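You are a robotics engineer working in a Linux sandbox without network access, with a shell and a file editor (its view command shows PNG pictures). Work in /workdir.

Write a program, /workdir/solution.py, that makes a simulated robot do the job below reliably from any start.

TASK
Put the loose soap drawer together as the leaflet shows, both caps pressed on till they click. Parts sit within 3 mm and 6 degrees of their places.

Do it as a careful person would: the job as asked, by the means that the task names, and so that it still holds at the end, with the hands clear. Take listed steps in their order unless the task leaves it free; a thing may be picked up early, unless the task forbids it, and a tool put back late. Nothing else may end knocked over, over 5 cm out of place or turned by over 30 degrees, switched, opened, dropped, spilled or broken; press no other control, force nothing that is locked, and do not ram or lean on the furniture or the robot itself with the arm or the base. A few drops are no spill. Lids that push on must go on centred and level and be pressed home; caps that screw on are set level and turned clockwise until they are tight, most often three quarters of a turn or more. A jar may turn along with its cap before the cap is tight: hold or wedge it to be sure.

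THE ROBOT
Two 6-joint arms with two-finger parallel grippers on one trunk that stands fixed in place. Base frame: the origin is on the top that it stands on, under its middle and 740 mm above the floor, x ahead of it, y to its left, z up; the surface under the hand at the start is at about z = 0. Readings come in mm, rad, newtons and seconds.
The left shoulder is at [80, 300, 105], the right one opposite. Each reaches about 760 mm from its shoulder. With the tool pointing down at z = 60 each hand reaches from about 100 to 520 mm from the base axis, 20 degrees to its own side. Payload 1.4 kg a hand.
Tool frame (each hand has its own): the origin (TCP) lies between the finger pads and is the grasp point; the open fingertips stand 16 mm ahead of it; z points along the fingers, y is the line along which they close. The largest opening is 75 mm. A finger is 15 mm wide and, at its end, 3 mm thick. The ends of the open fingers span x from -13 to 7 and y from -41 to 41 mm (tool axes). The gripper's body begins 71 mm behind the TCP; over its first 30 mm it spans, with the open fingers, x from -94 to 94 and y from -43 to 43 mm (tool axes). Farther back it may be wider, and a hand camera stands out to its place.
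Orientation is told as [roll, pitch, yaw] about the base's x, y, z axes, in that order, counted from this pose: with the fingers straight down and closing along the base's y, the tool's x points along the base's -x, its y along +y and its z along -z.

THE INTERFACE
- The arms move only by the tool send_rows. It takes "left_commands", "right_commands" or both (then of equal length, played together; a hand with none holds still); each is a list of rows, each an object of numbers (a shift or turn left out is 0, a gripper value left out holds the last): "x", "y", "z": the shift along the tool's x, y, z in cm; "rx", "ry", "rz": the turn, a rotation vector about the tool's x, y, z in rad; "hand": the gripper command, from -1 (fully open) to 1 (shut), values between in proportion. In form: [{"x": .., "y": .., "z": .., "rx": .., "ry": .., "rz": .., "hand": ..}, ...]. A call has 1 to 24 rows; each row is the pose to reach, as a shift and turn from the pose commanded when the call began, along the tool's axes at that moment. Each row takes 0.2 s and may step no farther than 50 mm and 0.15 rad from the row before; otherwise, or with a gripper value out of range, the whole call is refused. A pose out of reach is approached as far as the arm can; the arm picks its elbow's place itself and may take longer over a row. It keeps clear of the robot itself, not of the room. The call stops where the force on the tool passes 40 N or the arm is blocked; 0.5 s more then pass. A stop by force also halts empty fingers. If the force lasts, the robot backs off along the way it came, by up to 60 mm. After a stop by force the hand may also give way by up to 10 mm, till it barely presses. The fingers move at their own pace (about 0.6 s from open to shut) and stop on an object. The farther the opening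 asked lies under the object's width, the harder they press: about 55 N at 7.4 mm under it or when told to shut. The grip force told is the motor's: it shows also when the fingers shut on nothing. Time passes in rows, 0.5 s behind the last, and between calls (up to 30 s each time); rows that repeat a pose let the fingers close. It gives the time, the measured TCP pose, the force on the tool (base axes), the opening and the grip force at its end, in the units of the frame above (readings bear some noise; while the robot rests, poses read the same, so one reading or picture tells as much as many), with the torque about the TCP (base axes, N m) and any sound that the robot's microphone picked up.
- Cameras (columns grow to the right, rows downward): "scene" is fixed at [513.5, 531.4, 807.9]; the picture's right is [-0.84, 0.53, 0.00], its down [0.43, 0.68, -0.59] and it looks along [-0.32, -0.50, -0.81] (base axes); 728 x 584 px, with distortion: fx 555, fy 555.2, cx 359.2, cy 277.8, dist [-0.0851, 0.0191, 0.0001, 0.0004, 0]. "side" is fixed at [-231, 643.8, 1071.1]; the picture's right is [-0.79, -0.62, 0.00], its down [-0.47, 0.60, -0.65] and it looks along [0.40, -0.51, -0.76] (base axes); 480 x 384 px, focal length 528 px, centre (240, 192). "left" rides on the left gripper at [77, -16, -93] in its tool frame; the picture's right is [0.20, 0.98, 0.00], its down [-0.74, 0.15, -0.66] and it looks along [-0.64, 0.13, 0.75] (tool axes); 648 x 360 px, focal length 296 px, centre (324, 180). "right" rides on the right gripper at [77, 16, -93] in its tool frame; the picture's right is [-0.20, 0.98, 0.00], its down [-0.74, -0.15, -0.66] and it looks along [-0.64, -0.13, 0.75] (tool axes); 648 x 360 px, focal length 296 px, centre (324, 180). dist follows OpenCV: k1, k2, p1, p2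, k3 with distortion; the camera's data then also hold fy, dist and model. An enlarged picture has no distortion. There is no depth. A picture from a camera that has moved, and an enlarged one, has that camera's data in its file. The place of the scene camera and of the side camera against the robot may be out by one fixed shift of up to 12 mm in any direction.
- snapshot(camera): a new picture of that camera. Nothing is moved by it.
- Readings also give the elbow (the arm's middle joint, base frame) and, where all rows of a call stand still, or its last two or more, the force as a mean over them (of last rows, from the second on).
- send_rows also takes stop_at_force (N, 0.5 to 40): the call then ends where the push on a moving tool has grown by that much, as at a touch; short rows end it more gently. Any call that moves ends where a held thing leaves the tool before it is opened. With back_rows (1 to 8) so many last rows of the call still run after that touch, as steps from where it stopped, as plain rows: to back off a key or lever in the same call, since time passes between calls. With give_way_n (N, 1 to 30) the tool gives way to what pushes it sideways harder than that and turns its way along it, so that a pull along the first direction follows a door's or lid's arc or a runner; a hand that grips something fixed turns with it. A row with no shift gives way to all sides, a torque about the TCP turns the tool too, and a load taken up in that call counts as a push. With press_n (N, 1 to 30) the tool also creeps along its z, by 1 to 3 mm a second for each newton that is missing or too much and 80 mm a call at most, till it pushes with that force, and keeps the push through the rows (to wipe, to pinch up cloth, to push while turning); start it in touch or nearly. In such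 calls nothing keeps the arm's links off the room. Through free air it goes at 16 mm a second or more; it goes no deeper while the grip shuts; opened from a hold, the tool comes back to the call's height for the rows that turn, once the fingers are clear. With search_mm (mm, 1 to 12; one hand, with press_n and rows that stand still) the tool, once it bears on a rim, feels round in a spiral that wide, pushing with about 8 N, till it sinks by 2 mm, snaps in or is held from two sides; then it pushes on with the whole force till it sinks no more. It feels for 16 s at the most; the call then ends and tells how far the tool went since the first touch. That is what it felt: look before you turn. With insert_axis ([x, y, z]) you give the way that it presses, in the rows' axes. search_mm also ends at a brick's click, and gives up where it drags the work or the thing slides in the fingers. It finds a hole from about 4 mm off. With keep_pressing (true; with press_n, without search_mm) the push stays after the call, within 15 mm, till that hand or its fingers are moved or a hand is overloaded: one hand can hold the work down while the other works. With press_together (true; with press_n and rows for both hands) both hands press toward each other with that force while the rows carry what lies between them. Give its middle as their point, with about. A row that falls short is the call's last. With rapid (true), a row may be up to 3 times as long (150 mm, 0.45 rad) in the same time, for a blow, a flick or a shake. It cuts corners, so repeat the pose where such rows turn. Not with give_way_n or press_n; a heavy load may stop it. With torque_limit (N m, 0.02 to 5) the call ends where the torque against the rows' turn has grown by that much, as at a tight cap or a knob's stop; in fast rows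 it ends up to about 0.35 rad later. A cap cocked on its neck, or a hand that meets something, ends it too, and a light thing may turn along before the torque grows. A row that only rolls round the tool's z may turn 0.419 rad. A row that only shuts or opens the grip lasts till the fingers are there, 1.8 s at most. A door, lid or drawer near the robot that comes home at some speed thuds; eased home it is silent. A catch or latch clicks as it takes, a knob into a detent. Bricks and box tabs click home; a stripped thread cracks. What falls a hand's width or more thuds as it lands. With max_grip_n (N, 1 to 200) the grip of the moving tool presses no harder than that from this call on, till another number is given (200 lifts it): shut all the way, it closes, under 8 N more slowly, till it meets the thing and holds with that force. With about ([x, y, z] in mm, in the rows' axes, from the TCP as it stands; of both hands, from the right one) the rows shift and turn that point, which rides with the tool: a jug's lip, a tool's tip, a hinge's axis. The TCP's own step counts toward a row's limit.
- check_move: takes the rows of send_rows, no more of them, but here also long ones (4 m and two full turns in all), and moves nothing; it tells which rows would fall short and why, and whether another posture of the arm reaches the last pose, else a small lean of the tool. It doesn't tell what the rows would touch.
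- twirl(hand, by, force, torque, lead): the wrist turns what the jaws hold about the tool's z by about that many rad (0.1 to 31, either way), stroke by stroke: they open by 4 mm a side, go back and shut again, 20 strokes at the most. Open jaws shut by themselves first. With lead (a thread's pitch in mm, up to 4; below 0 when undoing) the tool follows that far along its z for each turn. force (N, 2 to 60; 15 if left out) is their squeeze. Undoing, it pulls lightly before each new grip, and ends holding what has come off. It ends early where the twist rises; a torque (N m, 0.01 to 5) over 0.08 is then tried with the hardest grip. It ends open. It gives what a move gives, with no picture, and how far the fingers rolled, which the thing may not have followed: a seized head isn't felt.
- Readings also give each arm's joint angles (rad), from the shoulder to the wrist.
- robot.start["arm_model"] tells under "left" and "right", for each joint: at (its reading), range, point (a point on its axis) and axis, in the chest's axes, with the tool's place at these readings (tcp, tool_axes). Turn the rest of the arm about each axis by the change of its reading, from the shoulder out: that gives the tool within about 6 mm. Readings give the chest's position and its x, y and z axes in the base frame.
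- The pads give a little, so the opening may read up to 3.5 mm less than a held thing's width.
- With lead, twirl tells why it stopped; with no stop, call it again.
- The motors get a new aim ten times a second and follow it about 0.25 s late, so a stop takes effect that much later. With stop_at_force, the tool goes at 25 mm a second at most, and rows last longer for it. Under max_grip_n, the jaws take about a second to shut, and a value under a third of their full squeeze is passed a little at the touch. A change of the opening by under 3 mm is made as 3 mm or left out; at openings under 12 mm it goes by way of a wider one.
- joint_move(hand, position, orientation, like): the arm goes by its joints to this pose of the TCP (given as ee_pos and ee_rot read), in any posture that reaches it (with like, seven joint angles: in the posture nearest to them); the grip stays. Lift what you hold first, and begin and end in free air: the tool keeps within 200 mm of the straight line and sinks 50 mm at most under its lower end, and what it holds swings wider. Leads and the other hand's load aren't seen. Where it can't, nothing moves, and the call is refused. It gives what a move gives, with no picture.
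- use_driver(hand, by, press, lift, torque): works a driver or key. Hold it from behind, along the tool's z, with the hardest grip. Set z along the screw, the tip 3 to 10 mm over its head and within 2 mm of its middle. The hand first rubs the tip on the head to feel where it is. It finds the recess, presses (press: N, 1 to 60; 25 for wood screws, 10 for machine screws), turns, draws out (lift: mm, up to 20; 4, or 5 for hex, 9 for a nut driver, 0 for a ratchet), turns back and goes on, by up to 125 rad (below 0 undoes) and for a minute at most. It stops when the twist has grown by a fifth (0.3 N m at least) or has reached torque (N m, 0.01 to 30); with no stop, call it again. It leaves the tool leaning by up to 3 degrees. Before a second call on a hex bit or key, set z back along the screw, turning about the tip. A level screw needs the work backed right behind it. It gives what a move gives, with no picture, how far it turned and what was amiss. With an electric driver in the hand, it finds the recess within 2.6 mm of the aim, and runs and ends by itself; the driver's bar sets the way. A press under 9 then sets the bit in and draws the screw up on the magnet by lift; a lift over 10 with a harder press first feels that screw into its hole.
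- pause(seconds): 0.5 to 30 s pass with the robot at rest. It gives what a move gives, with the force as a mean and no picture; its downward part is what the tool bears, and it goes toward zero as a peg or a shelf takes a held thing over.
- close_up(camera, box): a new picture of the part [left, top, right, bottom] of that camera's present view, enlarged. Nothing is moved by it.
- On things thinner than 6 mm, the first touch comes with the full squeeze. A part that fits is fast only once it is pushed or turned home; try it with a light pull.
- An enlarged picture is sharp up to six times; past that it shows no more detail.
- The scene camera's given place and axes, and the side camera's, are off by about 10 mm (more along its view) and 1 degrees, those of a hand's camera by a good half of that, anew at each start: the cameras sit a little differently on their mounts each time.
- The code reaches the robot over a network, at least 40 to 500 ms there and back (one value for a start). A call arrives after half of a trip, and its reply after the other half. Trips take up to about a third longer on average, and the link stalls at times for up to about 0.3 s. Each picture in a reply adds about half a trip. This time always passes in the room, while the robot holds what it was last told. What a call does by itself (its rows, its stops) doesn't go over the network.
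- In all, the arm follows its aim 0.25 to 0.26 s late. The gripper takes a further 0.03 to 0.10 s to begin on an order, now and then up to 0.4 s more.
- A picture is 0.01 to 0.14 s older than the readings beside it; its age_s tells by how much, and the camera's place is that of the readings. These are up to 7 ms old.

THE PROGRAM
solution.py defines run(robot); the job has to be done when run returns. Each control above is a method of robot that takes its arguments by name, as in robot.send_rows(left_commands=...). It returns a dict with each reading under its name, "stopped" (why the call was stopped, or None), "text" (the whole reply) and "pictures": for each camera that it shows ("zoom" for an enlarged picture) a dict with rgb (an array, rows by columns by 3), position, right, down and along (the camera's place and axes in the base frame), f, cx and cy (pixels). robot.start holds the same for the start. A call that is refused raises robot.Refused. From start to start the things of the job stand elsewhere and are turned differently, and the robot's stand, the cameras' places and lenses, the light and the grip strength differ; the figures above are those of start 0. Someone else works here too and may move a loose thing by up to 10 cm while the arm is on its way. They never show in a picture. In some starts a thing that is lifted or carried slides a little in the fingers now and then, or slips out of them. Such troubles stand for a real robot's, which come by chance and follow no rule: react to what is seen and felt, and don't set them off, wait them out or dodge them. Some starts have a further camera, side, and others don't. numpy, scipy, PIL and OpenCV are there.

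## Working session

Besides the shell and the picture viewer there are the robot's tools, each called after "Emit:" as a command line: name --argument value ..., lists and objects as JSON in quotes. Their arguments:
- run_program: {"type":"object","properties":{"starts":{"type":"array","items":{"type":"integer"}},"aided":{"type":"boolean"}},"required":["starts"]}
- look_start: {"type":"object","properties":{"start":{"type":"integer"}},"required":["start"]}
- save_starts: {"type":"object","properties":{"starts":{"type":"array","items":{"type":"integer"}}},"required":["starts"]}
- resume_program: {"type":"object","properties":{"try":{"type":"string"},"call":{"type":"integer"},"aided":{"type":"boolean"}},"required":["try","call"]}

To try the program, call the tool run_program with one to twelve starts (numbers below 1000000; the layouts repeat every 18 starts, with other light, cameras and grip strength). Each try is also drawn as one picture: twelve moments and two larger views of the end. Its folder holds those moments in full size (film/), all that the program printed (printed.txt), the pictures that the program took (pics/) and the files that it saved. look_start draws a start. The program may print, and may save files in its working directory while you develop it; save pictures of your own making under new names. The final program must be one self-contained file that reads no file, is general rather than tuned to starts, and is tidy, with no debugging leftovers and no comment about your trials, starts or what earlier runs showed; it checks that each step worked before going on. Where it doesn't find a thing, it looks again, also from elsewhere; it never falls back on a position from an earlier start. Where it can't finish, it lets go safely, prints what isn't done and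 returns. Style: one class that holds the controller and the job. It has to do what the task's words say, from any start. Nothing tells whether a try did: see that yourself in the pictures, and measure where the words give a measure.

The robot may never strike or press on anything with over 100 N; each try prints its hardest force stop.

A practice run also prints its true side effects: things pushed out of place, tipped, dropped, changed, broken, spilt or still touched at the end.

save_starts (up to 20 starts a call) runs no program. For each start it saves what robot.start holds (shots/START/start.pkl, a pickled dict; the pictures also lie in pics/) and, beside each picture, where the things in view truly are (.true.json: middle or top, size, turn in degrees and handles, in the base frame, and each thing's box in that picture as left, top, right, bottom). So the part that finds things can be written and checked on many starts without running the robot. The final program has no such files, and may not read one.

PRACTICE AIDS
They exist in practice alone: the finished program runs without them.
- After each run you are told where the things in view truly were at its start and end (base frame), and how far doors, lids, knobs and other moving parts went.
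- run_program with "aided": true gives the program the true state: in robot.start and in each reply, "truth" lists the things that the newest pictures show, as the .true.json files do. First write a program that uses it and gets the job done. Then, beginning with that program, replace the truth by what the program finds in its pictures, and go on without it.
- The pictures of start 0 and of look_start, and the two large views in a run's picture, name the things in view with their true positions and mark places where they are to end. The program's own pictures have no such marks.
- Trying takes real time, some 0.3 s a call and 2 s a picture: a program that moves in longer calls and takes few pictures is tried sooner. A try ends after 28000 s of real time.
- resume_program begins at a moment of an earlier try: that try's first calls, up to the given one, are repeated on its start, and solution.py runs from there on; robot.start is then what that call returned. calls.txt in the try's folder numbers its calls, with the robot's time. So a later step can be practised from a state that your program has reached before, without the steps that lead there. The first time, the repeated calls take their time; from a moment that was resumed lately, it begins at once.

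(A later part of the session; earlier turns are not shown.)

```bash
cd /workdir && wc -l src/*.py dev/*.py && cat dev/build.sh && cat src/a_geom.py src/b_shapes.py
```

```text
   196 src/a_geom.py
    66 src/b_shapes.py
   246 src/c_vision.py
   179 src/d_arm.py
   143 src/e_search.py
   197 src/f_plan.py
   241 src/g_core.py
    30 dev/cal0.py
    25 dev/cal1.py
    23 dev/cal2.py
    15 dev/core.py
    33 dev/fin.py
    33 dev/kin.py
  1289 dev/lib.py
    23 dev/m0.py
    73 dev/m1.py
     5 dev/m2.py
    36 dev/mini.py
     9 dev/mont.py
    36 dev/par.py
    37 dev/pl0.py
    22 dev/rect.py
    13 dev/t.py
     7 dev/tail_survey.py
  2977 total
#!/bin/bash
# usage: build.sh tail.py  -> solution.py = src/*.py + tail
cd /workdir; python - "$@" <<'PY'
import sys,glob
out=''
for f in sorted(glob.glob('src/*.py')):
    t=open(f).read().strip('\n')
    out+=('' if not out else '\n\n' if t.startswith('    ') else '\n\n\n')+t
out+='\n'
if len(sys.argv)>1: out+='\n\n'+open(sys.argv[1]).read()
open('solution.py','w').write(out); compile(out,'solution.py','exec')
open('dev/lib.py','w').write(out)
PY
from types import SimpleNamespace as Record

import cv2
import numpy as np
from scipy.spatial import ConvexHull

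EX, EY, EZ = np.eye(3)
DOWN = np.diag([-1.0, 1.0, -1.0])
CHANCE = np.random.default_rng(0)


# ---------------------------------------------------------------- poses

def unit(v):
    return v / np.maximum(np.linalg.norm(v, axis=-1, keepdims=True), 1e-9)


def turn(vector):
    """Rotation matrices of rotation vectors."""
    v = np.asarray(vector, float)
    angle = np.linalg.norm(v, axis=-1)[..., None, None]
    k = unit(v)
    cross = np.zeros(v.shape + (3,))
    cross[..., [2, 0, 1], [1, 2, 0]] = k
    cross[..., [1, 2, 0], [2, 0, 1]] = -k
    return np.eye(3) + np.sin(angle) * cross + (1 - np.cos(angle)) * cross @ cross


def turn_vector(rotation):
    return cv2.Rodrigues(np.ascontiguousarray(rotation[:3, :3]))[0].ravel()


def pose(place=(0, 0, 0), rotation=np.eye(3)):
    place = np.asarray(place, float)
    out = np.zeros(np.broadcast_shapes(place.shape[:-1], rotation.shape[:-2]) + (4, 4))
    out[..., :3, :3], out[..., :3, 3], out[..., 3, 3] = rotation, place, 1
    return out


def inverse(frame):
    back = np.swapaxes(frame[..., :3, :3], -1, -2)
    return pose(-(back @ frame[..., :3, 3:])[..., 0], back)


def apply(frame, points):
    return points @ np.swapaxes(frame[..., :3, :3], -1, -2) + frame[..., None, :3, 3]


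def shifted(frame, shift):
    return pose(frame[..., :3, 3] + shift, frame[..., :3, :3])


def nudged(frame, step):
    """The frame shifted by step[:3] and turned about its own origin by step[3:], in outer axes."""
    return pose(frame[..., :3, 3] + step[..., :3], turn(step[..., 3:]) @ frame[..., :3, :3])


def step_to(frame, goal):
    return np.r_[goal[:3, 3] - frame[:3, 3], turn_vector(goal[:3, :3] @ frame[:3, :3].T)]


def spread(mm, degrees):
    """Covariance of a step."""
    return np.diag(np.r_[np.ones(3) * mm, np.radians(np.ones(3) * degrees)] ** 2)


# ---------------------------------------------------------------- shapes

def box(x0, x1, y0, y1, z0, z1, bevel=0.3):
    return Record(kind="box", low=np.array([min(x0, x1), min(y0, y1), z0], float),
                  high=np.array([max(x0, x1), max(y0, y1), z1], float), bevel=bevel)


def rod(x, y, radius, z0, z1, bevel=1.0):
    return Record(kind="rod", low=np.array([x - radius, y - radius, z0], float),
                  high=np.array([x + radius, y + radius, z1], float), bevel=bevel)


def hull(corners):
    corners = np.array(corners, float)
    return Record(kind="hull", low=corners.min(0), high=corners.max(0), corners=corners,
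                  planes=np.unique(ConvexHull(corners).equations.round(6), axis=0))


def line_edge(a, b, side1, side2, bevel=0.0):
    """Rows of edge samples: point, tangent, the two faces' normals, bevel radius."""
    a, b = np.array(a, float), np.array(b, float)
    length = np.linalg.norm(b - a)
    count = max(int(length / 1.5), 1)
    rim = min(bevel + 0.5, length / 2)
    at = rim + (length - 2 * rim) * (np.arange(count)[:, None] + 0.5) / count
    return np.c_[a + unit(b - a) * at, np.tile(np.r_[unit(b - a), side1, side2, bevel], (count, 1))]


def ring_edge(x, y, z, radius, up=0, bevel=0.0, flat=False):
    """A circle about z: a rim that faces up or down, a mark on an end face, or a groove."""
    angle = np.linspace(0, 2 * np.pi, int(radius * 4.2), endpoint=False)
    out = np.c_[np.cos(angle), np.sin(angle), 0 * angle]
    end = np.tile(EZ * up, (len(out), 1))
    return np.c_[out * radius + [x, y, z], np.cross(EZ, out), end if up else out,
                 end if flat else out, np.full(len(out), bevel)]


def solid_edges(solid):
    low, high = solid.low, solid.high
    if solid.kind == "rod":
        (x, y, _), radius = (low + high) / 2, (high[0] - low[0]) / 2
        flank = line_edge((x, y, low[2] + 1), (x, y, high[2] - 1), 0 * EZ, 0 * EZ)
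        flanks = [np.c_[flank[:, :-1], np.full(len(flank), side * radius)] for side in (1, -1)]
        return flanks + [ring_edge(x, y, low[2], radius, -1, solid.bevel),
                         ring_edge(x, y, high[2], radius, 1, solid.bevel)]
    edges = []
    if solid.kind == "box":
        for along in range(3):
            i, j = (along + 1) % 3, (along + 2) % 3
            for si, sj in ((1, 1), (1, -1), (-1, 1), (-1, -1)):
                a = low.copy()
                a[i], a[j] = (high if si > 0 else low)[i], (high if sj > 0 else low)[j]
                b = a + np.eye(3)[along] * (high - low)
                edges.append(line_edge(a, b, np.eye(3)[i] * si, np.eye(3)[j] * sj, solid.bevel))
        return edges
    on = np.abs(solid.corners @ solid.planes[:, :3].T + solid.planes[:, 3]) < 1e-3
    for i, j in zip(*np.triu_indices(len(solid.planes), 1)):
        ends = solid.corners[on[:, i] & on[:, j]]
        if len(ends) == 2:
            edges.append(line_edge(*ends, solid.planes[i, :3], solid.planes[j, :3]))
    return edges


def gaps(solids, points):
    """Signed distance from points to the nearest of the solids."""
    least = np.full(points.shape[:-1], np.inf)
    for solid in solids:
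        if solid.kind == "hull":
            gap = (points @ solid.planes[:, :3].T + solid.planes[:, 3]).max(-1)
        else:
            half = (solid.high - solid.low) / 2
            x, y, z = np.moveaxis(np.abs(points - solid.low - half), -1, 0)
            if solid.kind == "rod":
                x, y, z = np.hypot(x, y) - half[0], -half[1], z - half[2]
            else:
                x, y, z = x - half[0], y - half[1], z - half[2]
            gap = np.sqrt(np.maximum(x, 0) ** 2 + np.maximum(y, 0) ** 2 + np.maximum(z, 0) ** 2)
            gap += np.minimum(np.maximum(np.maximum(x, y), z), 0)
        least = np.minimum(least, gap)
    return least


def ray_depths(solids, origin, rays, shrink=0.0):
    """How far along each ray, in its own lengths, the first of the solids is met."""
    nearest = np.full(len(rays), np.inf)
    rays = np.where(np.abs(rays) < 1e-9, 1e-9, rays)
    steep = (1 / rays).T
    for solid in solids:
        if solid.kind == "hull":
            rate = solid.planes[:, :3] @ rays.T
            rate[np.abs(rate) < 1e-9] = 1e-9
            at = -(solid.planes[:, :3] @ origin + solid.planes[:, 3] + shrink)[:, None] / rate
            enter, leave = np.where(rate < 0, at, 0).max(0), np.where(rate > 0, at, np.inf).min(0)
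        else:
            inset = shrink + 0.3 * solid.bevel * (shrink > 0)
            a = (solid.low + inset - origin)[:, None] * steep
            b = (solid.high - inset - origin)[:, None] * steep
            enter, leave = np.minimum(a, b).max(0), np.maximum(a, b).min(0)
            if solid.kind == "rod":
                off = origin[:2] - (solid.low + solid.high)[:2] / 2
                square = rays[:, 0] ** 2 + rays[:, 1] ** 2
                middle = -(rays[:, :2] @ off) / square
                radius = (solid.high[0] - solid.low[0]) / 2 - inset
                chord = middle ** 2 - (off @ off - radius ** 2) / square
                chord = np.sign(chord) * np.sqrt(np.abs(chord))
                enter, leave = np.maximum(enter, middle - chord), np.minimum(leave, middle + chord)
        nearest = np.where((enter < leave) & (enter > 0) & (enter < nearest), enter, nearest)
    return nearest


def shape(colour, solids, marks=(), plain=()):
    """A rigid thing: its solids and the edges that show on it. Plain solids show no edges."""
    rows = np.vstack([edge for solid in solids for edge in solid_edges(solid)])
    solids = list(solids) + list(plain)
    point, tangent, side1, side2 = np.split(rows[:, :12], 4, axis=1)
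    flank = ~side1.any(1)
    filled = [gaps(solids, point + 0.2 * (a * side1 + b * side2)) < 0 for a, b in ((1, -1), (-1, 1), (1, 1))]
    count = np.sum(filled, axis=0)
    hollow = (count == 2) & ~(filled[0] & filled[1]) & ~flank
    rows[hollow & filled[0], 6:9] *= -1
    rows[hollow & filled[1], 9:12] *= -1
    rows[hollow, 12] = 0
    kept = (count == 0) | hollow | flank
    order = np.flatnonzero(kept)
    rows = np.vstack([rows[kept], *marks])
    hollow = np.r_[hollow[kept], np.zeros(len(rows) - len(order), bool)]
    low, high = np.min([s.low for s in solids], 0), np.max([s.high for s in solids], 0)
    return Record(colour=colour, solids=solids, edges=rows, hollow=hollow, low=low, high=high,
                  mark=np.arange(len(rows)) >= len(order), middle=(low + high) / 2,
                  radius=np.linalg.norm(high - low) / 2, lot=np.arange(len(rows)) * 0.618034 % 1)
# ---------------------------------------------------------------- the kit
# Millimetres. The drawer's frame has its origin under the drawer's middle, x toward its back and z up.
# Each part's frame has its origin at its foot and lies parallel to the drawer's when the part is seated.

def pair(x0, x1, y0, y1, z0, z1, bevel=0.3, x=None, y=None):
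    """Two boxes, mirrored about the given x or y and counted from there."""
    if x is not None:
        return [box(x + side * x0, x + side * x1, y0, y1, z0, z1, bevel) for side in (1, -1)]
    return [box(x0, x1, y + side * y0, y + side * y1, z0, z1, bevel) for side in (1, -1)]


def tray(length, width, wall, foot, floor, top):
    return [*pair(-length, length, width - wall, width, foot, top, y=0),
            *pair(length - wall, length, wall - width, width - wall, foot, top, x=0),
            box(wall - length, length - wall, wall - width, width - wall, foot, floor)]


def plate(length, width):
    """A divider's wall with the lead-in at its foot."""
    lead = [(x * (length - cut), y * (width - cut), z)
            for x in (1, -1) for y in (1, -1) for z, cut in ((0, 1.4), (1.5, 0))]
    return [box(-length, length, -width, width, 1.5, 55)], [hull(lead)]


def bored(radius, height, bore, ends, groove=None):
    marks = [ring_edge(0, 0, height * (up > 0), bore, up, flat=True) for up in ends]
    return [rod(0, 0, radius, 0, height)], marks + ([ring_edge(0, 0, groove, radius)] if groove else [])


def kit_shapes():
    flange = hull([(x, y, z) for y in (-82, 82) for x, z in
                   ((-95, 0), (-92, 0), (-92, 57.8), (-93.5, 60), (-94.5, 60), (-95, 57.8))])
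    drawer = [flange, box(92, 95, -75, 75, 0, 60), *pair(-92, 92, 72, 75, 0, 60, y=0), box(-92, 92, -72, 72, 0, 4),
              *pair(-92, -87, 2.25, 5.35, 4, 52.3, 0.1, y=-12), *pair(87, 92, 2.25, 5.35, 4, 52.3, 0.1, y=-12),
              *pair(2.25, 5.35, -72, -67, 4, 52.3, 0.1, x=-22), *pair(2.25, 5.35, 67, 72, 4, 52.3, 0.1, x=50),
              rod(-30, 32, 4, 4, 50, 1.5), rod(75, 32, 8, 4, 38, 0.6), rod(75, 32, 4, 38, 47, 1.5)]
    clips = [*pair(-62, -38, 75.3, 87.7, 0, 10, 2, y=0), *pair(58, 82, 75.3, 87.7, 0, 10, 2, y=0),
             box(95.5, 107.7, -30, 30, 0, 10, 2), *pair(-26, 14, 2.3, 8.6, 0, 12, 1, y=145),
             *pair(2.3, 8.6, 230, 270, 0, 12, 1, x=50), *pair(2.3, 8.6, 230, 270, 0, 12, 1, x=-30),
             *pair(7.5, 13.6, -270, -170, 0, 12, 1, x=90)]
    long, short, gate = plate(91.6, 2), plate(2, 28.6), plate(2, 40.5)
    ribs = pair(2.2, 5.4, 2, 7, 2.7, 48, 0.1, x=50) + pair(2.2, 5.4, -7, -2, 2.7, 48, 0.1, x=-22)
    cup = tray(53.2, 26.2, 3, 1.4, 4.3, 40) + [box(-22, -16, -14, 14, 4.3, 54, 1), rod(25, 0, 8, 4.3, 12, 0.6),
                                               rod(25, 0, 5, 12, 36, 1.5)]
    panel = [box(-14, 0, -88, 88, 0, 70, 2.5), box(0, 2.8, -70, 70, 60, 63),
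             *pair(0, 3.8, 82.6, 88, 5.5, 56.3, y=0), *pair(3.8, 7, 77, 88, 5.5, 56.3, y=0)]
    leaflet = hull([(x, y, z) for y in (-210, 210) for x, z in ((-96, 0), (96, 0), (39, 265))])
    return {"table": shape("wood", [box(-100, 800, -700, 700, -40, 0)]),
            "mast": shape("black", [rod(0, 0, 50, 0, 110), rod(0, 0, 24, 110, 900)]),
            "leaflet": shape("white", [leaflet]),
            "drawer": shape("white", drawer),
            "board": shape("grey", [box(-145, 125, -330, 330, -12, 0, 1.5)]),
            "clips": shape("black", clips),
            "long divider": shape("purple", long[0] + ribs, plain=long[1]),
            "liquid gate": shape("blue", gate[0], plain=gate[1]),
            "short divider": shape("purple", short[0], plain=short[1]),
            "softener cup": shape("pink", cup, plain=[box(-52, 52, -25, 25, 0, 1.4)]),
            "siphon cap": shape("blue", *bored(9.5, 42, 5.5, [-1], 26)),
            "prewash sieve": shape("teal", [box(-28.7, 28.7, -26.3, 26.3, 1, 5.2, 0.5), rod(0, 0, 6, 5.2, 52)],
                                   plain=[box(-27.7, 27.7, -25.3, 25.3, 0, 1)]),
            "release catch": shape("green", *bored(9, 20, 4.5, [-1], 11)),
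            "level float": shape("red", *bored(12, 22.2, 5.4, [-1, 1])),
            "front panel": shape("white", panel)}


SHAPES = kit_shapes()
```

```bash
cd /workdir && cat src/c_vision.py src/d_arm.py
```

```text
# ---------------------------------------------------------------- pictures

HUES = {"purple": (0.58, 0.39, 0.80), "blue": (0.20, 0.42, 0.75), "pink": (0.80, 0.47, 0.58),
        "teal": (0.18, 0.58, 0.58), "red": (0.78, 0.16, 0.16), "green": (0.30, 0.58, 0.27),
        "wood": (0.78, 0.60, 0.42)}
CHROMA = np.array([[1.0, -0.5, -0.5], [0.0, 0.866, -0.866]], np.float32)


def likeness(rgb, colour):
    """From 0 to 1: how well pixels match a colour."""
    red, green, blue = rgb[..., 0], rgb[..., 1], rgb[..., 2]
    bright = np.maximum(np.maximum(red, green), blue)
    if colour == "black":
        return np.clip(1.4 - bright / 100, 0, 1)
    u, v = (red - (green + blue) / 2) / (bright + 12), 0.866 * (green - blue) / (bright + 12)
    if colour == "grey":
        return 1 - likeness(rgb, "wood")
    if colour == "white":
        return np.clip(bright / 200, 0, 1.2) * np.clip(1.5 - 3.5 * np.hypot(u, v), 0, 1)
    hue = CHROMA @ HUES[colour] / max(HUES[colour])
    strength = float(np.linalg.norm(hue))
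    cos, sin = (hue / strength).tolist()
    match = (u * cos + v * sin - 1.6 * np.abs(v * cos - u * sin)) / strength
    return np.clip(2.2 * match - (0.75 if colour == "blue" else 0.4), 0, 1)


def body(name, form, frame, doubt=None):
    """A shape or camera at a pose. With a doubt (a covariance), a fit may move it."""
    return Record(name=name, form=form, pose=frame, doubt=doubt)


def camera_pose(picture):
    axes = np.c_[picture["right"], picture["down"], picture["along"]]
    u, _, v = np.linalg.svd(axes)
    return pose(picture["position"], u @ v)


def view(picture, camera, arms=(), riders=()):
    """A picture, with the bodies of the arms as they stood; riders are given in the camera's frame."""
    rgb = cv2.GaussianBlur(np.asarray(picture["rgb"], np.float32), (0, 0), 0.7)
    return Record(rgb=rgb, camera=camera, f=picture["f"], size=np.array(rgb.shape[1::-1]),
                  centre=np.array([picture["cx"], picture["cy"]]) - 0.5, arms=list(arms), riders=list(riders))


def blockers(seen):
    return seen.arms + [body(rider.name, rider.form, seen.camera.pose @ rider.pose) for rider in seen.riders]


def project(seen, points):
    local = (points - seen.camera.pose[:3, 3]) @ seen.camera.pose[:3, :3]
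    depth = np.maximum(local[..., 2], 1.0)
    return local[..., :2] / depth[..., None] * seen.f + seen.centre, depth


def pixel_rays(seen, pixels):
    return np.c_[(pixels - seen.centre) / seen.f, np.ones(len(pixels))] @ seen.camera.pose[:3, :3].T


def in_frame(seen, pixels, rim=3):
    return ((pixels >= rim) & (pixels <= seen.size - 1 - rim)).all(-1)


def cast(bodies, origin, rays, shrink=0.0):
    """Depth and index of the first body on each ray."""
    depth, which = np.full(len(rays), np.inf), np.full(len(rays), -1)
    ways = unit(rays)
    for index, thing in enumerate(bodies):
        axes = thing.pose[:3, :3]
        middle = axes @ thing.form.middle + thing.pose[:3, 3] - origin
        reach = middle @ middle - thing.form.radius ** 2
        near = np.flatnonzero(ways @ middle > (np.sqrt(reach) if reach > 0 else -np.inf))
        if len(near):
            hit = ray_depths(thing.form.solids, (origin - thing.pose[:3, 3]) @ axes, rays[near] @ axes, shrink)
            closer = hit < depth[near]
            depth[near[closer]], which[near[closer]] = hit[closer], index
    return depth, which


def outline(seen, thing, scene, pitch=9.0, most=450):
    """Samples of the thing's edges that the view shows, with their places and normals in the picture."""
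    form, axes, eye = thing.form, thing.pose[:3, :3], seen.camera.pose[:3, 3]
    pixel, depth = project(seen, apply(thing.pose, form.edges[:, :3]))
    index = np.flatnonzero((depth > 25) & in_frame(seen, pixel, -60))
    share = 1.5 * seen.f / depth[index] / pitch
    share *= np.clip(60 / (form.radius * seen.f / depth[index]), 1, 3)
    share *= min(1.0, 2 * most / max(np.minimum(share, 1).sum(), 1))
    index = index[form.lot[index] < share]
    if len(index) < 3:
        return Record(index=index)
    point, tangent, side1, side2 = np.split(form.edges[index, :12], 4, axis=1)
    bevel = form.edges[index, 12:]
    sight = unit((eye - thing.pose[:3, 3]) @ axes - point)
    facing1, facing2 = (side1 * sight).sum(1), (side2 * sight).sum(1)
    flank, both = ~side1.any(1), side1 + side2
    out = unit(np.cross(tangent, sight))
    out *= np.where((out * both).sum(1, keepdims=True) < 0, -1, 1)
    rim = flank | ((facing1 * facing2 < 0) & ~form.hollow[index])
    point = point + bevel * (np.where(rim[:, None], out, unit(both)) - both)
    out[flank] *= np.sign(bevel[flank])
    world = apply(thing.pose, point)
    pixel, depth = project(seen, world)
    along = project(seen, world + 0.1 * tangent @ axes.T)[0] - pixel
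    normal = unit(along)[:, ::-1] * [1, -1]
    normal *= np.sign(((project(seen, world + 0.1 * out @ axes.T)[0] - pixel) * normal).sum(1, keepdims=True) + 1e-12)
    keep = (rim | (np.minimum(facing1, facing2) > np.where(form.mark[index], 0.2, 0.06))) & in_frame(seen, pixel)
    keep &= np.linalg.norm(along, axis=1) > 0.02 * seen.f / depth
    keep, scene = np.flatnonzero(keep), scene + blockers(seen)
    keep = keep[cast(scene, eye, pixel_rays(seen, pixel[keep]), 0.12)[0] > depth[keep] - 1.0]
    beyond = cast(scene, eye, pixel_rays(seen, pixel[keep] + 3 * normal[keep]))[1]
    alike = np.array([other.form.colour == form.colour for other in scene] + [False])
    return Record(seen=seen, thing=thing, index=index[keep], point=point[keep], pixel=pixel[keep],
                  normal=normal[keep], depth=depth[keep], rim=rim[keep], free=rim[keep] & ~alike[beyond],
                  soft=np.where(rim[keep], 0.0, 0.4 * np.abs(bevel[keep, 0])))


def profiles(line, reach):
    """Edge strength across each sample, from -reach to reach pixels."""
    steps = np.arange(-reach - 3, reach + 4, dtype=np.float32)
    across = (line.pixel[:, None] + steps[:, None] * line.normal[:, None]).astype(np.float32)
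    tangent = (line.normal[:, None, ::-1] * [1, -1]).astype(np.float32)
    rgb = sum(cv2.remap(line.seen.rgb, across + k * tangent, None, cv2.INTER_LINEAR, borderMode=cv2.BORDER_REPLICATE)
              for k in (-2.0, 0.0, 2.0)) / 3
    change = np.linalg.norm(rgb[:, 4:-2] - rgb[:, 2:-4], axis=2)
    strength = change ** 2 / (change ** 2 + 9.0 ** 2)
    like = likeness(rgb, line.thing.form.colour)
    inside, outside = like[:, :-6], like[:, 6:]
    if line.thing.form.colour in HUES:
        gate = np.where(line.free[:, None], np.clip(2 * (inside - outside), 0.03, 1),
                        np.clip(np.minimum(inside, outside), 0.03, 0.6))
    else:
        gate = np.where(line.free[:, None], np.clip(0.45 + 3.5 * (inside - outside), 0.15, 1), 0.6)
    return change, strength * gate


def find_peaks(line, reach, count=4):
    """Adds the likeliest edge crossings of each sample to the outline."""
    change, score = profiles(line, reach)
    before, here, after = change[:, :-2], change[:, 1:-1], change[:, 2:]
    score = score[:, 1:-1] * ((here > before) & (here >= after))
    steps = np.arange(1 - reach, reach)
    best = np.argsort(-score * np.exp(-0.7 * (steps / reach) ** 2), axis=1)[:, :count]
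    exact = steps + np.clip((before - after) / np.minimum(2 * (before + after - 2 * here), -1e-6), -0.5, 0.5)
    line.offsets = np.take_along_axis(exact, best, 1)
    line.weights = np.take_along_axis(score, best, 1)


def sensitivity(line):
    """The samples' offsets along their normals, and how these change with a step of thing and camera."""
    seen = line.seen
    world = apply(line.thing.pose, line.point)
    pixel, depth = project(seen, world)
    lean = ((pixel - seen.centre) * line.normal).sum(1)
    rate = np.c_[line.normal * seen.f, -lean] / depth[:, None] @ seen.camera.pose[:3, :3].T
    rates = [(mover, sign * np.c_[rate, np.cross(world - mover.pose[:3, 3], rate)])
             for mover, sign in ((line.thing, 1), (seen.camera, -1)) if mover.doubt is not None]
    return ((pixel - line.pixel) * line.normal).sum(1), rates


def match(line, offset, blur):
    """Each sample's distance to its edge in the picture, and how sure that match is."""
    miss = line.offsets - offset[:, None]
    weight = line.weights * np.exp(-0.5 * (miss / blur[:, None]) ** 2)
    total = weight.sum(1)
    return (weight * miss).sum(1) / (total + 1e-9), total / (total + 0.2)


def noise(line):
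    return np.hypot(0.6, (0.12 + line.soft) * line.seen.f / line.depth)


def fit(views, things, scene, rounds=3):
    """Moves the doubtful things and cameras until the things' edges lie on those in the views.

    Each mover gets its remaining covariance as .left, each thing and camera its share of matched
    samples as .score and their number as .count."""
    movers = list({id(m): m for m in [v.camera for v in views] + things if m.doubt is not None}.values())
    slots = {id(m): slice(6 * i, 6 * i + 6) for i, m in enumerate(movers)}
    priors = [(m.pose.copy(), np.linalg.inv(m.doubt)) for m in movers]
    for mover in movers:
        mover.left = mover.doubt
    lines = []
    for lap in range(rounds if movers else 0):
        lines = [outline(seen, thing, scene) for seen in views for thing in things
                 if thing.doubt is not None or seen.camera.doubt is not None]
        lines = [line for line in lines if len(line.index) > 2]
        for line in lines:
            line.floor = noise(line)
            line.blur = np.sqrt(sum(((rate @ (4 * m.left * (lap > 0) + m.doubt * 0.08 ** lap)) * rate).sum(1)
                                    for m, rate in sensitivity(line)[1]))
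            find_peaks(line, int(np.clip(2.2 * np.percentile(line.blur, 80) + 3, 4, 60)))
        for sweep in range(7):
            normal, pull = np.zeros((6 * len(movers),) * 2), np.zeros(6 * len(movers))
            for mover, (start, firm) in zip(movers, priors):
                normal[slots[id(mover)], slots[id(mover)]] = firm
                pull[slots[id(mover)]] = firm @ step_to(mover.pose, start)
            for line in lines:
                offset, rates = sensitivity(line)
                blur = np.hypot(1.5 * line.floor, line.blur * 0.72 ** sweep)
                miss, sure = match(line, offset, blur)
                weight = 0.25 * sure / (line.floor ** 2 + 0.1 * blur ** 2)
                for mover, rate in rates:
                    pull[slots[id(mover)]] += rate.T @ (weight * miss)
                    for other, other_rate in rates:
                        normal[slots[id(mover)], slots[id(other)]] += rate.T @ (weight[:, None] * other_rate)
            covariance = np.linalg.inv(normal)
            step = covariance @ pull
            for mover in movers:
                mover.pose = nudged(mover.pose, step[slots[id(mover)]])
                mover.left = covariance[slots[id(mover)], slots[id(mover)]]
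    for item in things + [seen.camera for seen in views]:
        found = [agreement(line) for line in lines if line.thing is item or line.seen.camera is item]
        item.count = sum(len(f) for f in found)
        item.score = sum(f.sum() for f in found) / max(item.count, 1)
    return lines


def agreement(line):
    return match(line, sensitivity(line)[0], 1.5 * noise(line))[1] * 1.25


def search(views, mover, things, scene):
    """Tries steps of the mover all over its doubt and takes the one that puts most samples on edges."""
    lines = [outline(seen, thing, scene, most=200) for seen in views for thing in things
             if mover is thing or mover is seen.camera]
    lines, root = [line for line in lines if len(line.index) > 2], np.linalg.cholesky(mover.doubt)
    if not lines:
        return
    for line in lines:
        line.rate = next(rate for owner, rate in sensitivity(line)[1] if owner is mover) @ root
        line.span = np.linalg.norm(line.rate, axis=1).mean()
        line.reach = int(min(3 * line.span, 120)) + 3
        line.table = profiles(line, line.reach)[1].astype(np.float32)
    rates = np.vstack([line.rate / line.span for line in lines])
    _, gain, axes = np.linalg.svd(rates / np.sqrt(len(rates)), full_matrices=False)
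    steps = CHANCE.normal(size=(7000, 6)) * 1.2
    for width in (0.2, 0.14, 0.1, 0.06, 0.03):
        total = -0.004 * len(rates) * (steps ** 2).sum(1)
        for line in lines:
            size = 2 * int(width * line.span / 2 + 0.5) + 1
            table = cv2.blur(cv2.dilate(line.table, np.ones((1, size))), (size, 1))
            at = np.clip(steps @ line.rate.T + line.reach + 0.5, 0, 2 * line.reach).astype(int)
            total += table.ravel()[at + np.arange(len(table)) * table.shape[1]].sum(1)
        best = steps[np.argsort(-total)[:40]]
        scatter = CHANCE.normal(size=(40, 40, 6)) * np.minimum(0.4 * width / gain, 0.5) @ axes
        steps = np.vstack([best, (best[:, None] + scatter).reshape(-1, 6)])
    mover.pose = nudged(mover.pose, root @ best[0])
# ---------------------------------------------------------------- the arm
# Joints are counted alike on both arms: swivel, shoulder, elbow, wrist pitch, wrist yaw, roll.

OUTSET, UPPER_ARM, FOREARM, KINK, DROP = 20.0, 264.0, 252.2, 0.2401, 74.0
WRIST = np.array([-44.0, 0.0, -166.3])
LIMITS = np.array([[-2.3, -1.536, 0.55, -1.536, -1.45, -2.059], [2.3, 2.059, 3.0, 1.536, 1.45, 2.059]])
JOINT_AXES = np.array([EZ, EY, EY, EY, EX, EZ])
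JOINT_STEPS = np.array([0 * EZ, OUTSET * EX, UPPER_ARM * EZ, FOREARM * (turn(-KINK * EY) @ EZ), -DROP * EZ, 0 * EZ])
FINGERTIP, WIDEST = 16.0, 75.0


def joints_for(arm, tool):
    """The joint readings that bring the tool to these poses; not numbers where the arm is too short."""
    tool = inverse(arm.base) @ tool
    x, y, z = np.moveaxis(tool[..., :3, :3] @ WRIST + tool[..., :3, 3], -1, 0)
    swivel = np.arctan2(y, x)
    m = turn(-swivel[..., None] * EZ) @ tool[..., :3, :3] @ DOWN
    pitch = np.arctan2(m[..., 0, 2], m[..., 2, 2])
    out, up = np.hypot(x, y) - OUTSET + DROP * np.sin(pitch), z + DROP * np.cos(pitch)
    cosine = (out ** 2 + up ** 2 - UPPER_ARM ** 2 - FOREARM ** 2) / (2 * UPPER_ARM * FOREARM)
    bend = np.arccos(np.where(np.abs(cosine) < 1, cosine, np.nan))
    shoulder = np.arctan2(out, up) - np.arctan2(FOREARM * np.sin(bend), UPPER_ARM + FOREARM * np.cos(bend))
    return np.stack([swivel, shoulder, bend + KINK, pitch + np.pi - shoulder - bend - KINK,
                     np.arcsin(np.clip(-m[..., 1, 2], -1, 1)), np.arctan2(m[..., 1, 0], m[..., 1, 1])], -1) - arm.offsets


def leeway(joints):
    """Angle to the nearest joint limit; below zero where a pose is out of reach."""
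    return np.nan_to_num(np.minimum(joints - LIMITS[0], LIMITS[1] - joints).min(-1), nan=-1.0)


def links(arm, joints):
    """Frames of the six links and, last, of the tool."""
    angles = joints + arm.offsets - [0, 0, 0, np.pi, 0, 0]
    frame, frames = arm.base, []
    for index, (axis, step) in enumerate(zip(JOINT_AXES, JOINT_STEPS)):
        frame = frame @ pose(step, turn(angles[..., index, None] * axis))
        frames.append(frame)
    return np.stack(frames + [frame @ pose(-DOWN @ WRIST, DOWN)], -3)


def tool_at(arm, joints):
    return links(arm, joints)[..., -1, :, :]


def finger_shape(side):
    """A finger whose pad lies in the tool's plane y = 0."""
    def piece(*levels):
        return hull([(x, side * y, z) for z, back, inner, outer in levels for x in (back, 6.8) for y in (inner, outer)])
    tip, knee, flare, root = (16, -5.2, 0, 2.7), (-11, -28.7, 0.5, 7.5), (-38, -54, 2.6, 18.6), (-52, -90, 2.6, 26)
    return shape("black", [piece(tip, knee), piece(knee, flare)],
                 plain=[piece(flare, root), box(-97, 7, side * 2.6, side * 26, -71, -52)])


def camera_shape(side):
    stalk = hull([(x, y + dy, z + dz) for x, y, z in ((-20, 0, -122), (72, 17 * side, -108))
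                  for dy in (-5, 5) for dz in (-5, 5)])
    return shape("black", [stalk, box(70, 100, 17 * side - 14, 17 * side + 14, -120, -92)])


def beads(*lines):
    """Balls (place and radius) strung along lines, each given as its two ends and a count."""
    return np.vstack([np.linspace(a, b, count) for a, b, count in lines])


def finger_balls():
    near = [((x0, y0, 16, 0), (x1, y1, -11, 0), 7) for x0, x1 in ((6.8, 6.8), (0.8, -11), (-5.2, -28.7))
            for y0, y1 in ((0, 0.5), (2.7, 7.5))]
    far = [((x0, y0, -16, 1.5), (x1, y1, -40, 2.5), 5) for x0, x1 in ((6, 6), (-12, -24), (-33, -56))
           for y0, y1 in ((2, 5), (9, 18))]
    return beads(*near, *far, ((-64, 8, -50, 6), (-92, 8, -57, 6), 4), ((-64, 20, -50, 7), (-92, 20, -58, 8), 4),
                 ((0, 16, -57, 13), (-48, 16, -57, 13), 4))


def palm_balls(side):
    return beads(*[((-5, y, -78, 17), (-85, y, -78, 17), 4) for y in (-32, 0, 32)],
                 ((-44, 0, -110, 36), (-44, 0, -170, 38), 3), ((0, 3 * side, -119, 11), (84, 17 * side, -106, 11), 6),
                 ((84, 17 * side, -105, 27), (84, 17 * side, -105, 27), 1))


FINGERS, FINGER_BALLS = {side: finger_shape(side) for side in (1, -1)}, finger_balls()
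PALM = shape("black", [box(-97, 7, -43, 43, -88, -66), rod(-44, 0, 29, -195, -88), box(-94, -70, -16, 16, -108, -88)])
CAMERAS = {"left": camera_shape(-1), "right": camera_shape(1)}
PALM_BALLS = {"left": palm_balls(-1), "right": palm_balls(1)}
LINKS = [shape("white", [solid]) for solid in (rod(5, 0, 48, -105, 40), rod(0, 0, 40, -35, 300),
                                               box(-92, 35, -36, 36, -35, 275), box(-35, 78, -36, 36, -106, 35))]
LINK_BALLS = {1: beads(((0, 0, 130, 42), (0, 0, 264, 50), 3)), 2: beads(((-45, 0, 45, 50), (-60, 0, 245, 46), 5)),
              3: beads(((20, 0, -30, 48), (45, 0, -74, 44), 2))}


def gripper_bodies(hand, tool, width):
    """The two fingers, the palm and the camera."""
    fingers = [body("finger", form, tool @ pose(side * width / 2 * EY)) for side, form in FINGERS.items()]
    return fingers + [body("palm", PALM, tool), body("camera", CAMERAS[hand], tool)]


def arm_bodies(arm, joints, width):
    frames = links(arm, joints)
    return gripper_bodies(arm.hand, frames[-1], width) + [body("link", *link) for link in zip(LINKS, frames)]


def placed(frames, balls):
    points = apply(frames, balls[..., :3])
    return np.concatenate([points, np.broadcast_to(balls[..., 3:], points.shape[:-1] + (1,))], -1)


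def gripper_balls(hand, tools, width):
    gap = np.multiply.outer(np.asarray(width) / 2, [0, 1, 0, 0])[..., None, :]
    return np.concatenate([placed(tools, (FINGER_BALLS + gap) * [1, side, 1, 1]) for side in (1, -1)]
                          + [placed(tools, PALM_BALLS[hand])], -2)


def arm_balls(arm, joints, width, load=np.zeros((0, 4))):
    """Balls that fill the moving arm and the load in its tool frame."""
    frames = np.moveaxis(links(arm, joints), -3, 0)
    return np.concatenate([gripper_balls(arm.hand, frames[-1], width), placed(frames[-1], load)]
                          + [placed(frames[index], balls) for index, balls in LINK_BALLS.items()], -2)


def clearance(balls, bodies, most=10.0):
    """The least gap between each set of balls and the bodies, up to the given most."""
    points, radii = balls[..., :3].reshape(-1, 3).astype(np.float32), balls[..., 3].ravel()
    least = np.full(len(points), float(most))
    for thing in bodies if len(points) else ():
        form, back = thing.form, inverse(thing.pose).astype(np.float32)
        x, y, z = np.abs(back[:3, :3] @ points.T + (back[:3, 3] - form.middle).astype(np.float32)[:, None])
        half = (form.high - form.low) / 2
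        near = np.flatnonzero(np.maximum(np.maximum(x - half[0], y - half[1]), z - half[2]) < radii + most)
        if len(near):
            least[near] = np.minimum(least[near], gaps(form.solids, apply(back, points[near])) - radii[near])
    return least.reshape(balls.shape[:-1]).min(-1)


# ---------------------------------------------------------------- calibration of an arm by its camera

ARM_DOUBT = np.r_[7.0, 7.0, 3.5, np.radians([0.6, 0.6, 1.6, 0.8, 1.2, 3.5, 1.2, 3.0])]
ARM_PLAY = spread(0.7, 0.2)


def erring(arm, errors):
    """The arm with a shift of its starting place, a lean of its foot and offsets of its joints."""
    guess = Record(base=pose(rotation=turn(np.r_[errors[3:5], 0])), offsets=errors[5:])
    guess.base[:3, 3] = tool_at(arm.nominal, arm.first)[:3, 3] + errors[:3] - tool_at(guess, arm.first)[:3, 3]
    return guess


def steps_to(frames, goals):
    turns = goals[..., :3, :3] @ np.swapaxes(frames[..., :3, :3], -1, -2)
    return np.concatenate([goals[..., :3, 3] - frames[..., :3, 3],
                           (turns[..., [2, 0, 1], [1, 2, 0]] - turns[..., [1, 2, 0], [2, 0, 1]]) / 2], -1)


def camera_rates(arm, joints):
    """The camera's poses at these readings, and how they change with the arm's errors."""
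    tries = arm.errors + np.vstack([np.zeros(len(ARM_DOUBT)), 1e-4 * np.eye(len(ARM_DOUBT))])
    frames = np.array([tool_at(erring(arm, errors), joints) @ arm.mount for errors in tries])
    return frames[0], np.moveaxis(steps_to(frames[0], frames[1:]), 0, -1) / 1e-4


def calibrate(arm):
    """Fits the arm's errors to all the places where its camera has been found."""
    firm = np.diag(ARM_DOUBT ** -2.0)
    arm.doubt = np.linalg.inv(firm)
    if arm.sightings:
        joints, found, left = (np.array(column) for column in zip(*arm.sightings))
        sure = np.linalg.inv(left + ARM_PLAY)
        for slack in (400, 60, 12, 12):
            frames, rates = camera_rates(arm, joints)
            miss = steps_to(frames, found)
            trust = sure / (1 + np.einsum("ni,nij,nj->n", miss, sure, miss) / slack)[:, None, None]
            arm.doubt = np.linalg.inv(firm + np.einsum("nia,nij,njb->ab", rates, trust, rates))
            arm.errors = arm.errors + arm.doubt @ (np.einsum("nia,nij,nj->a", rates, trust, miss) - firm @ arm.errors)
    guess = erring(arm, arm.errors)
    arm.base, arm.offsets = guess.base, guess.offsets


def expected_camera(arm, joints):
    frame, rate = camera_rates(arm, joints)
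    return body(arm.hand, None, frame, rate @ arm.doubt @ rate.T + 2 * ARM_PLAY)
```

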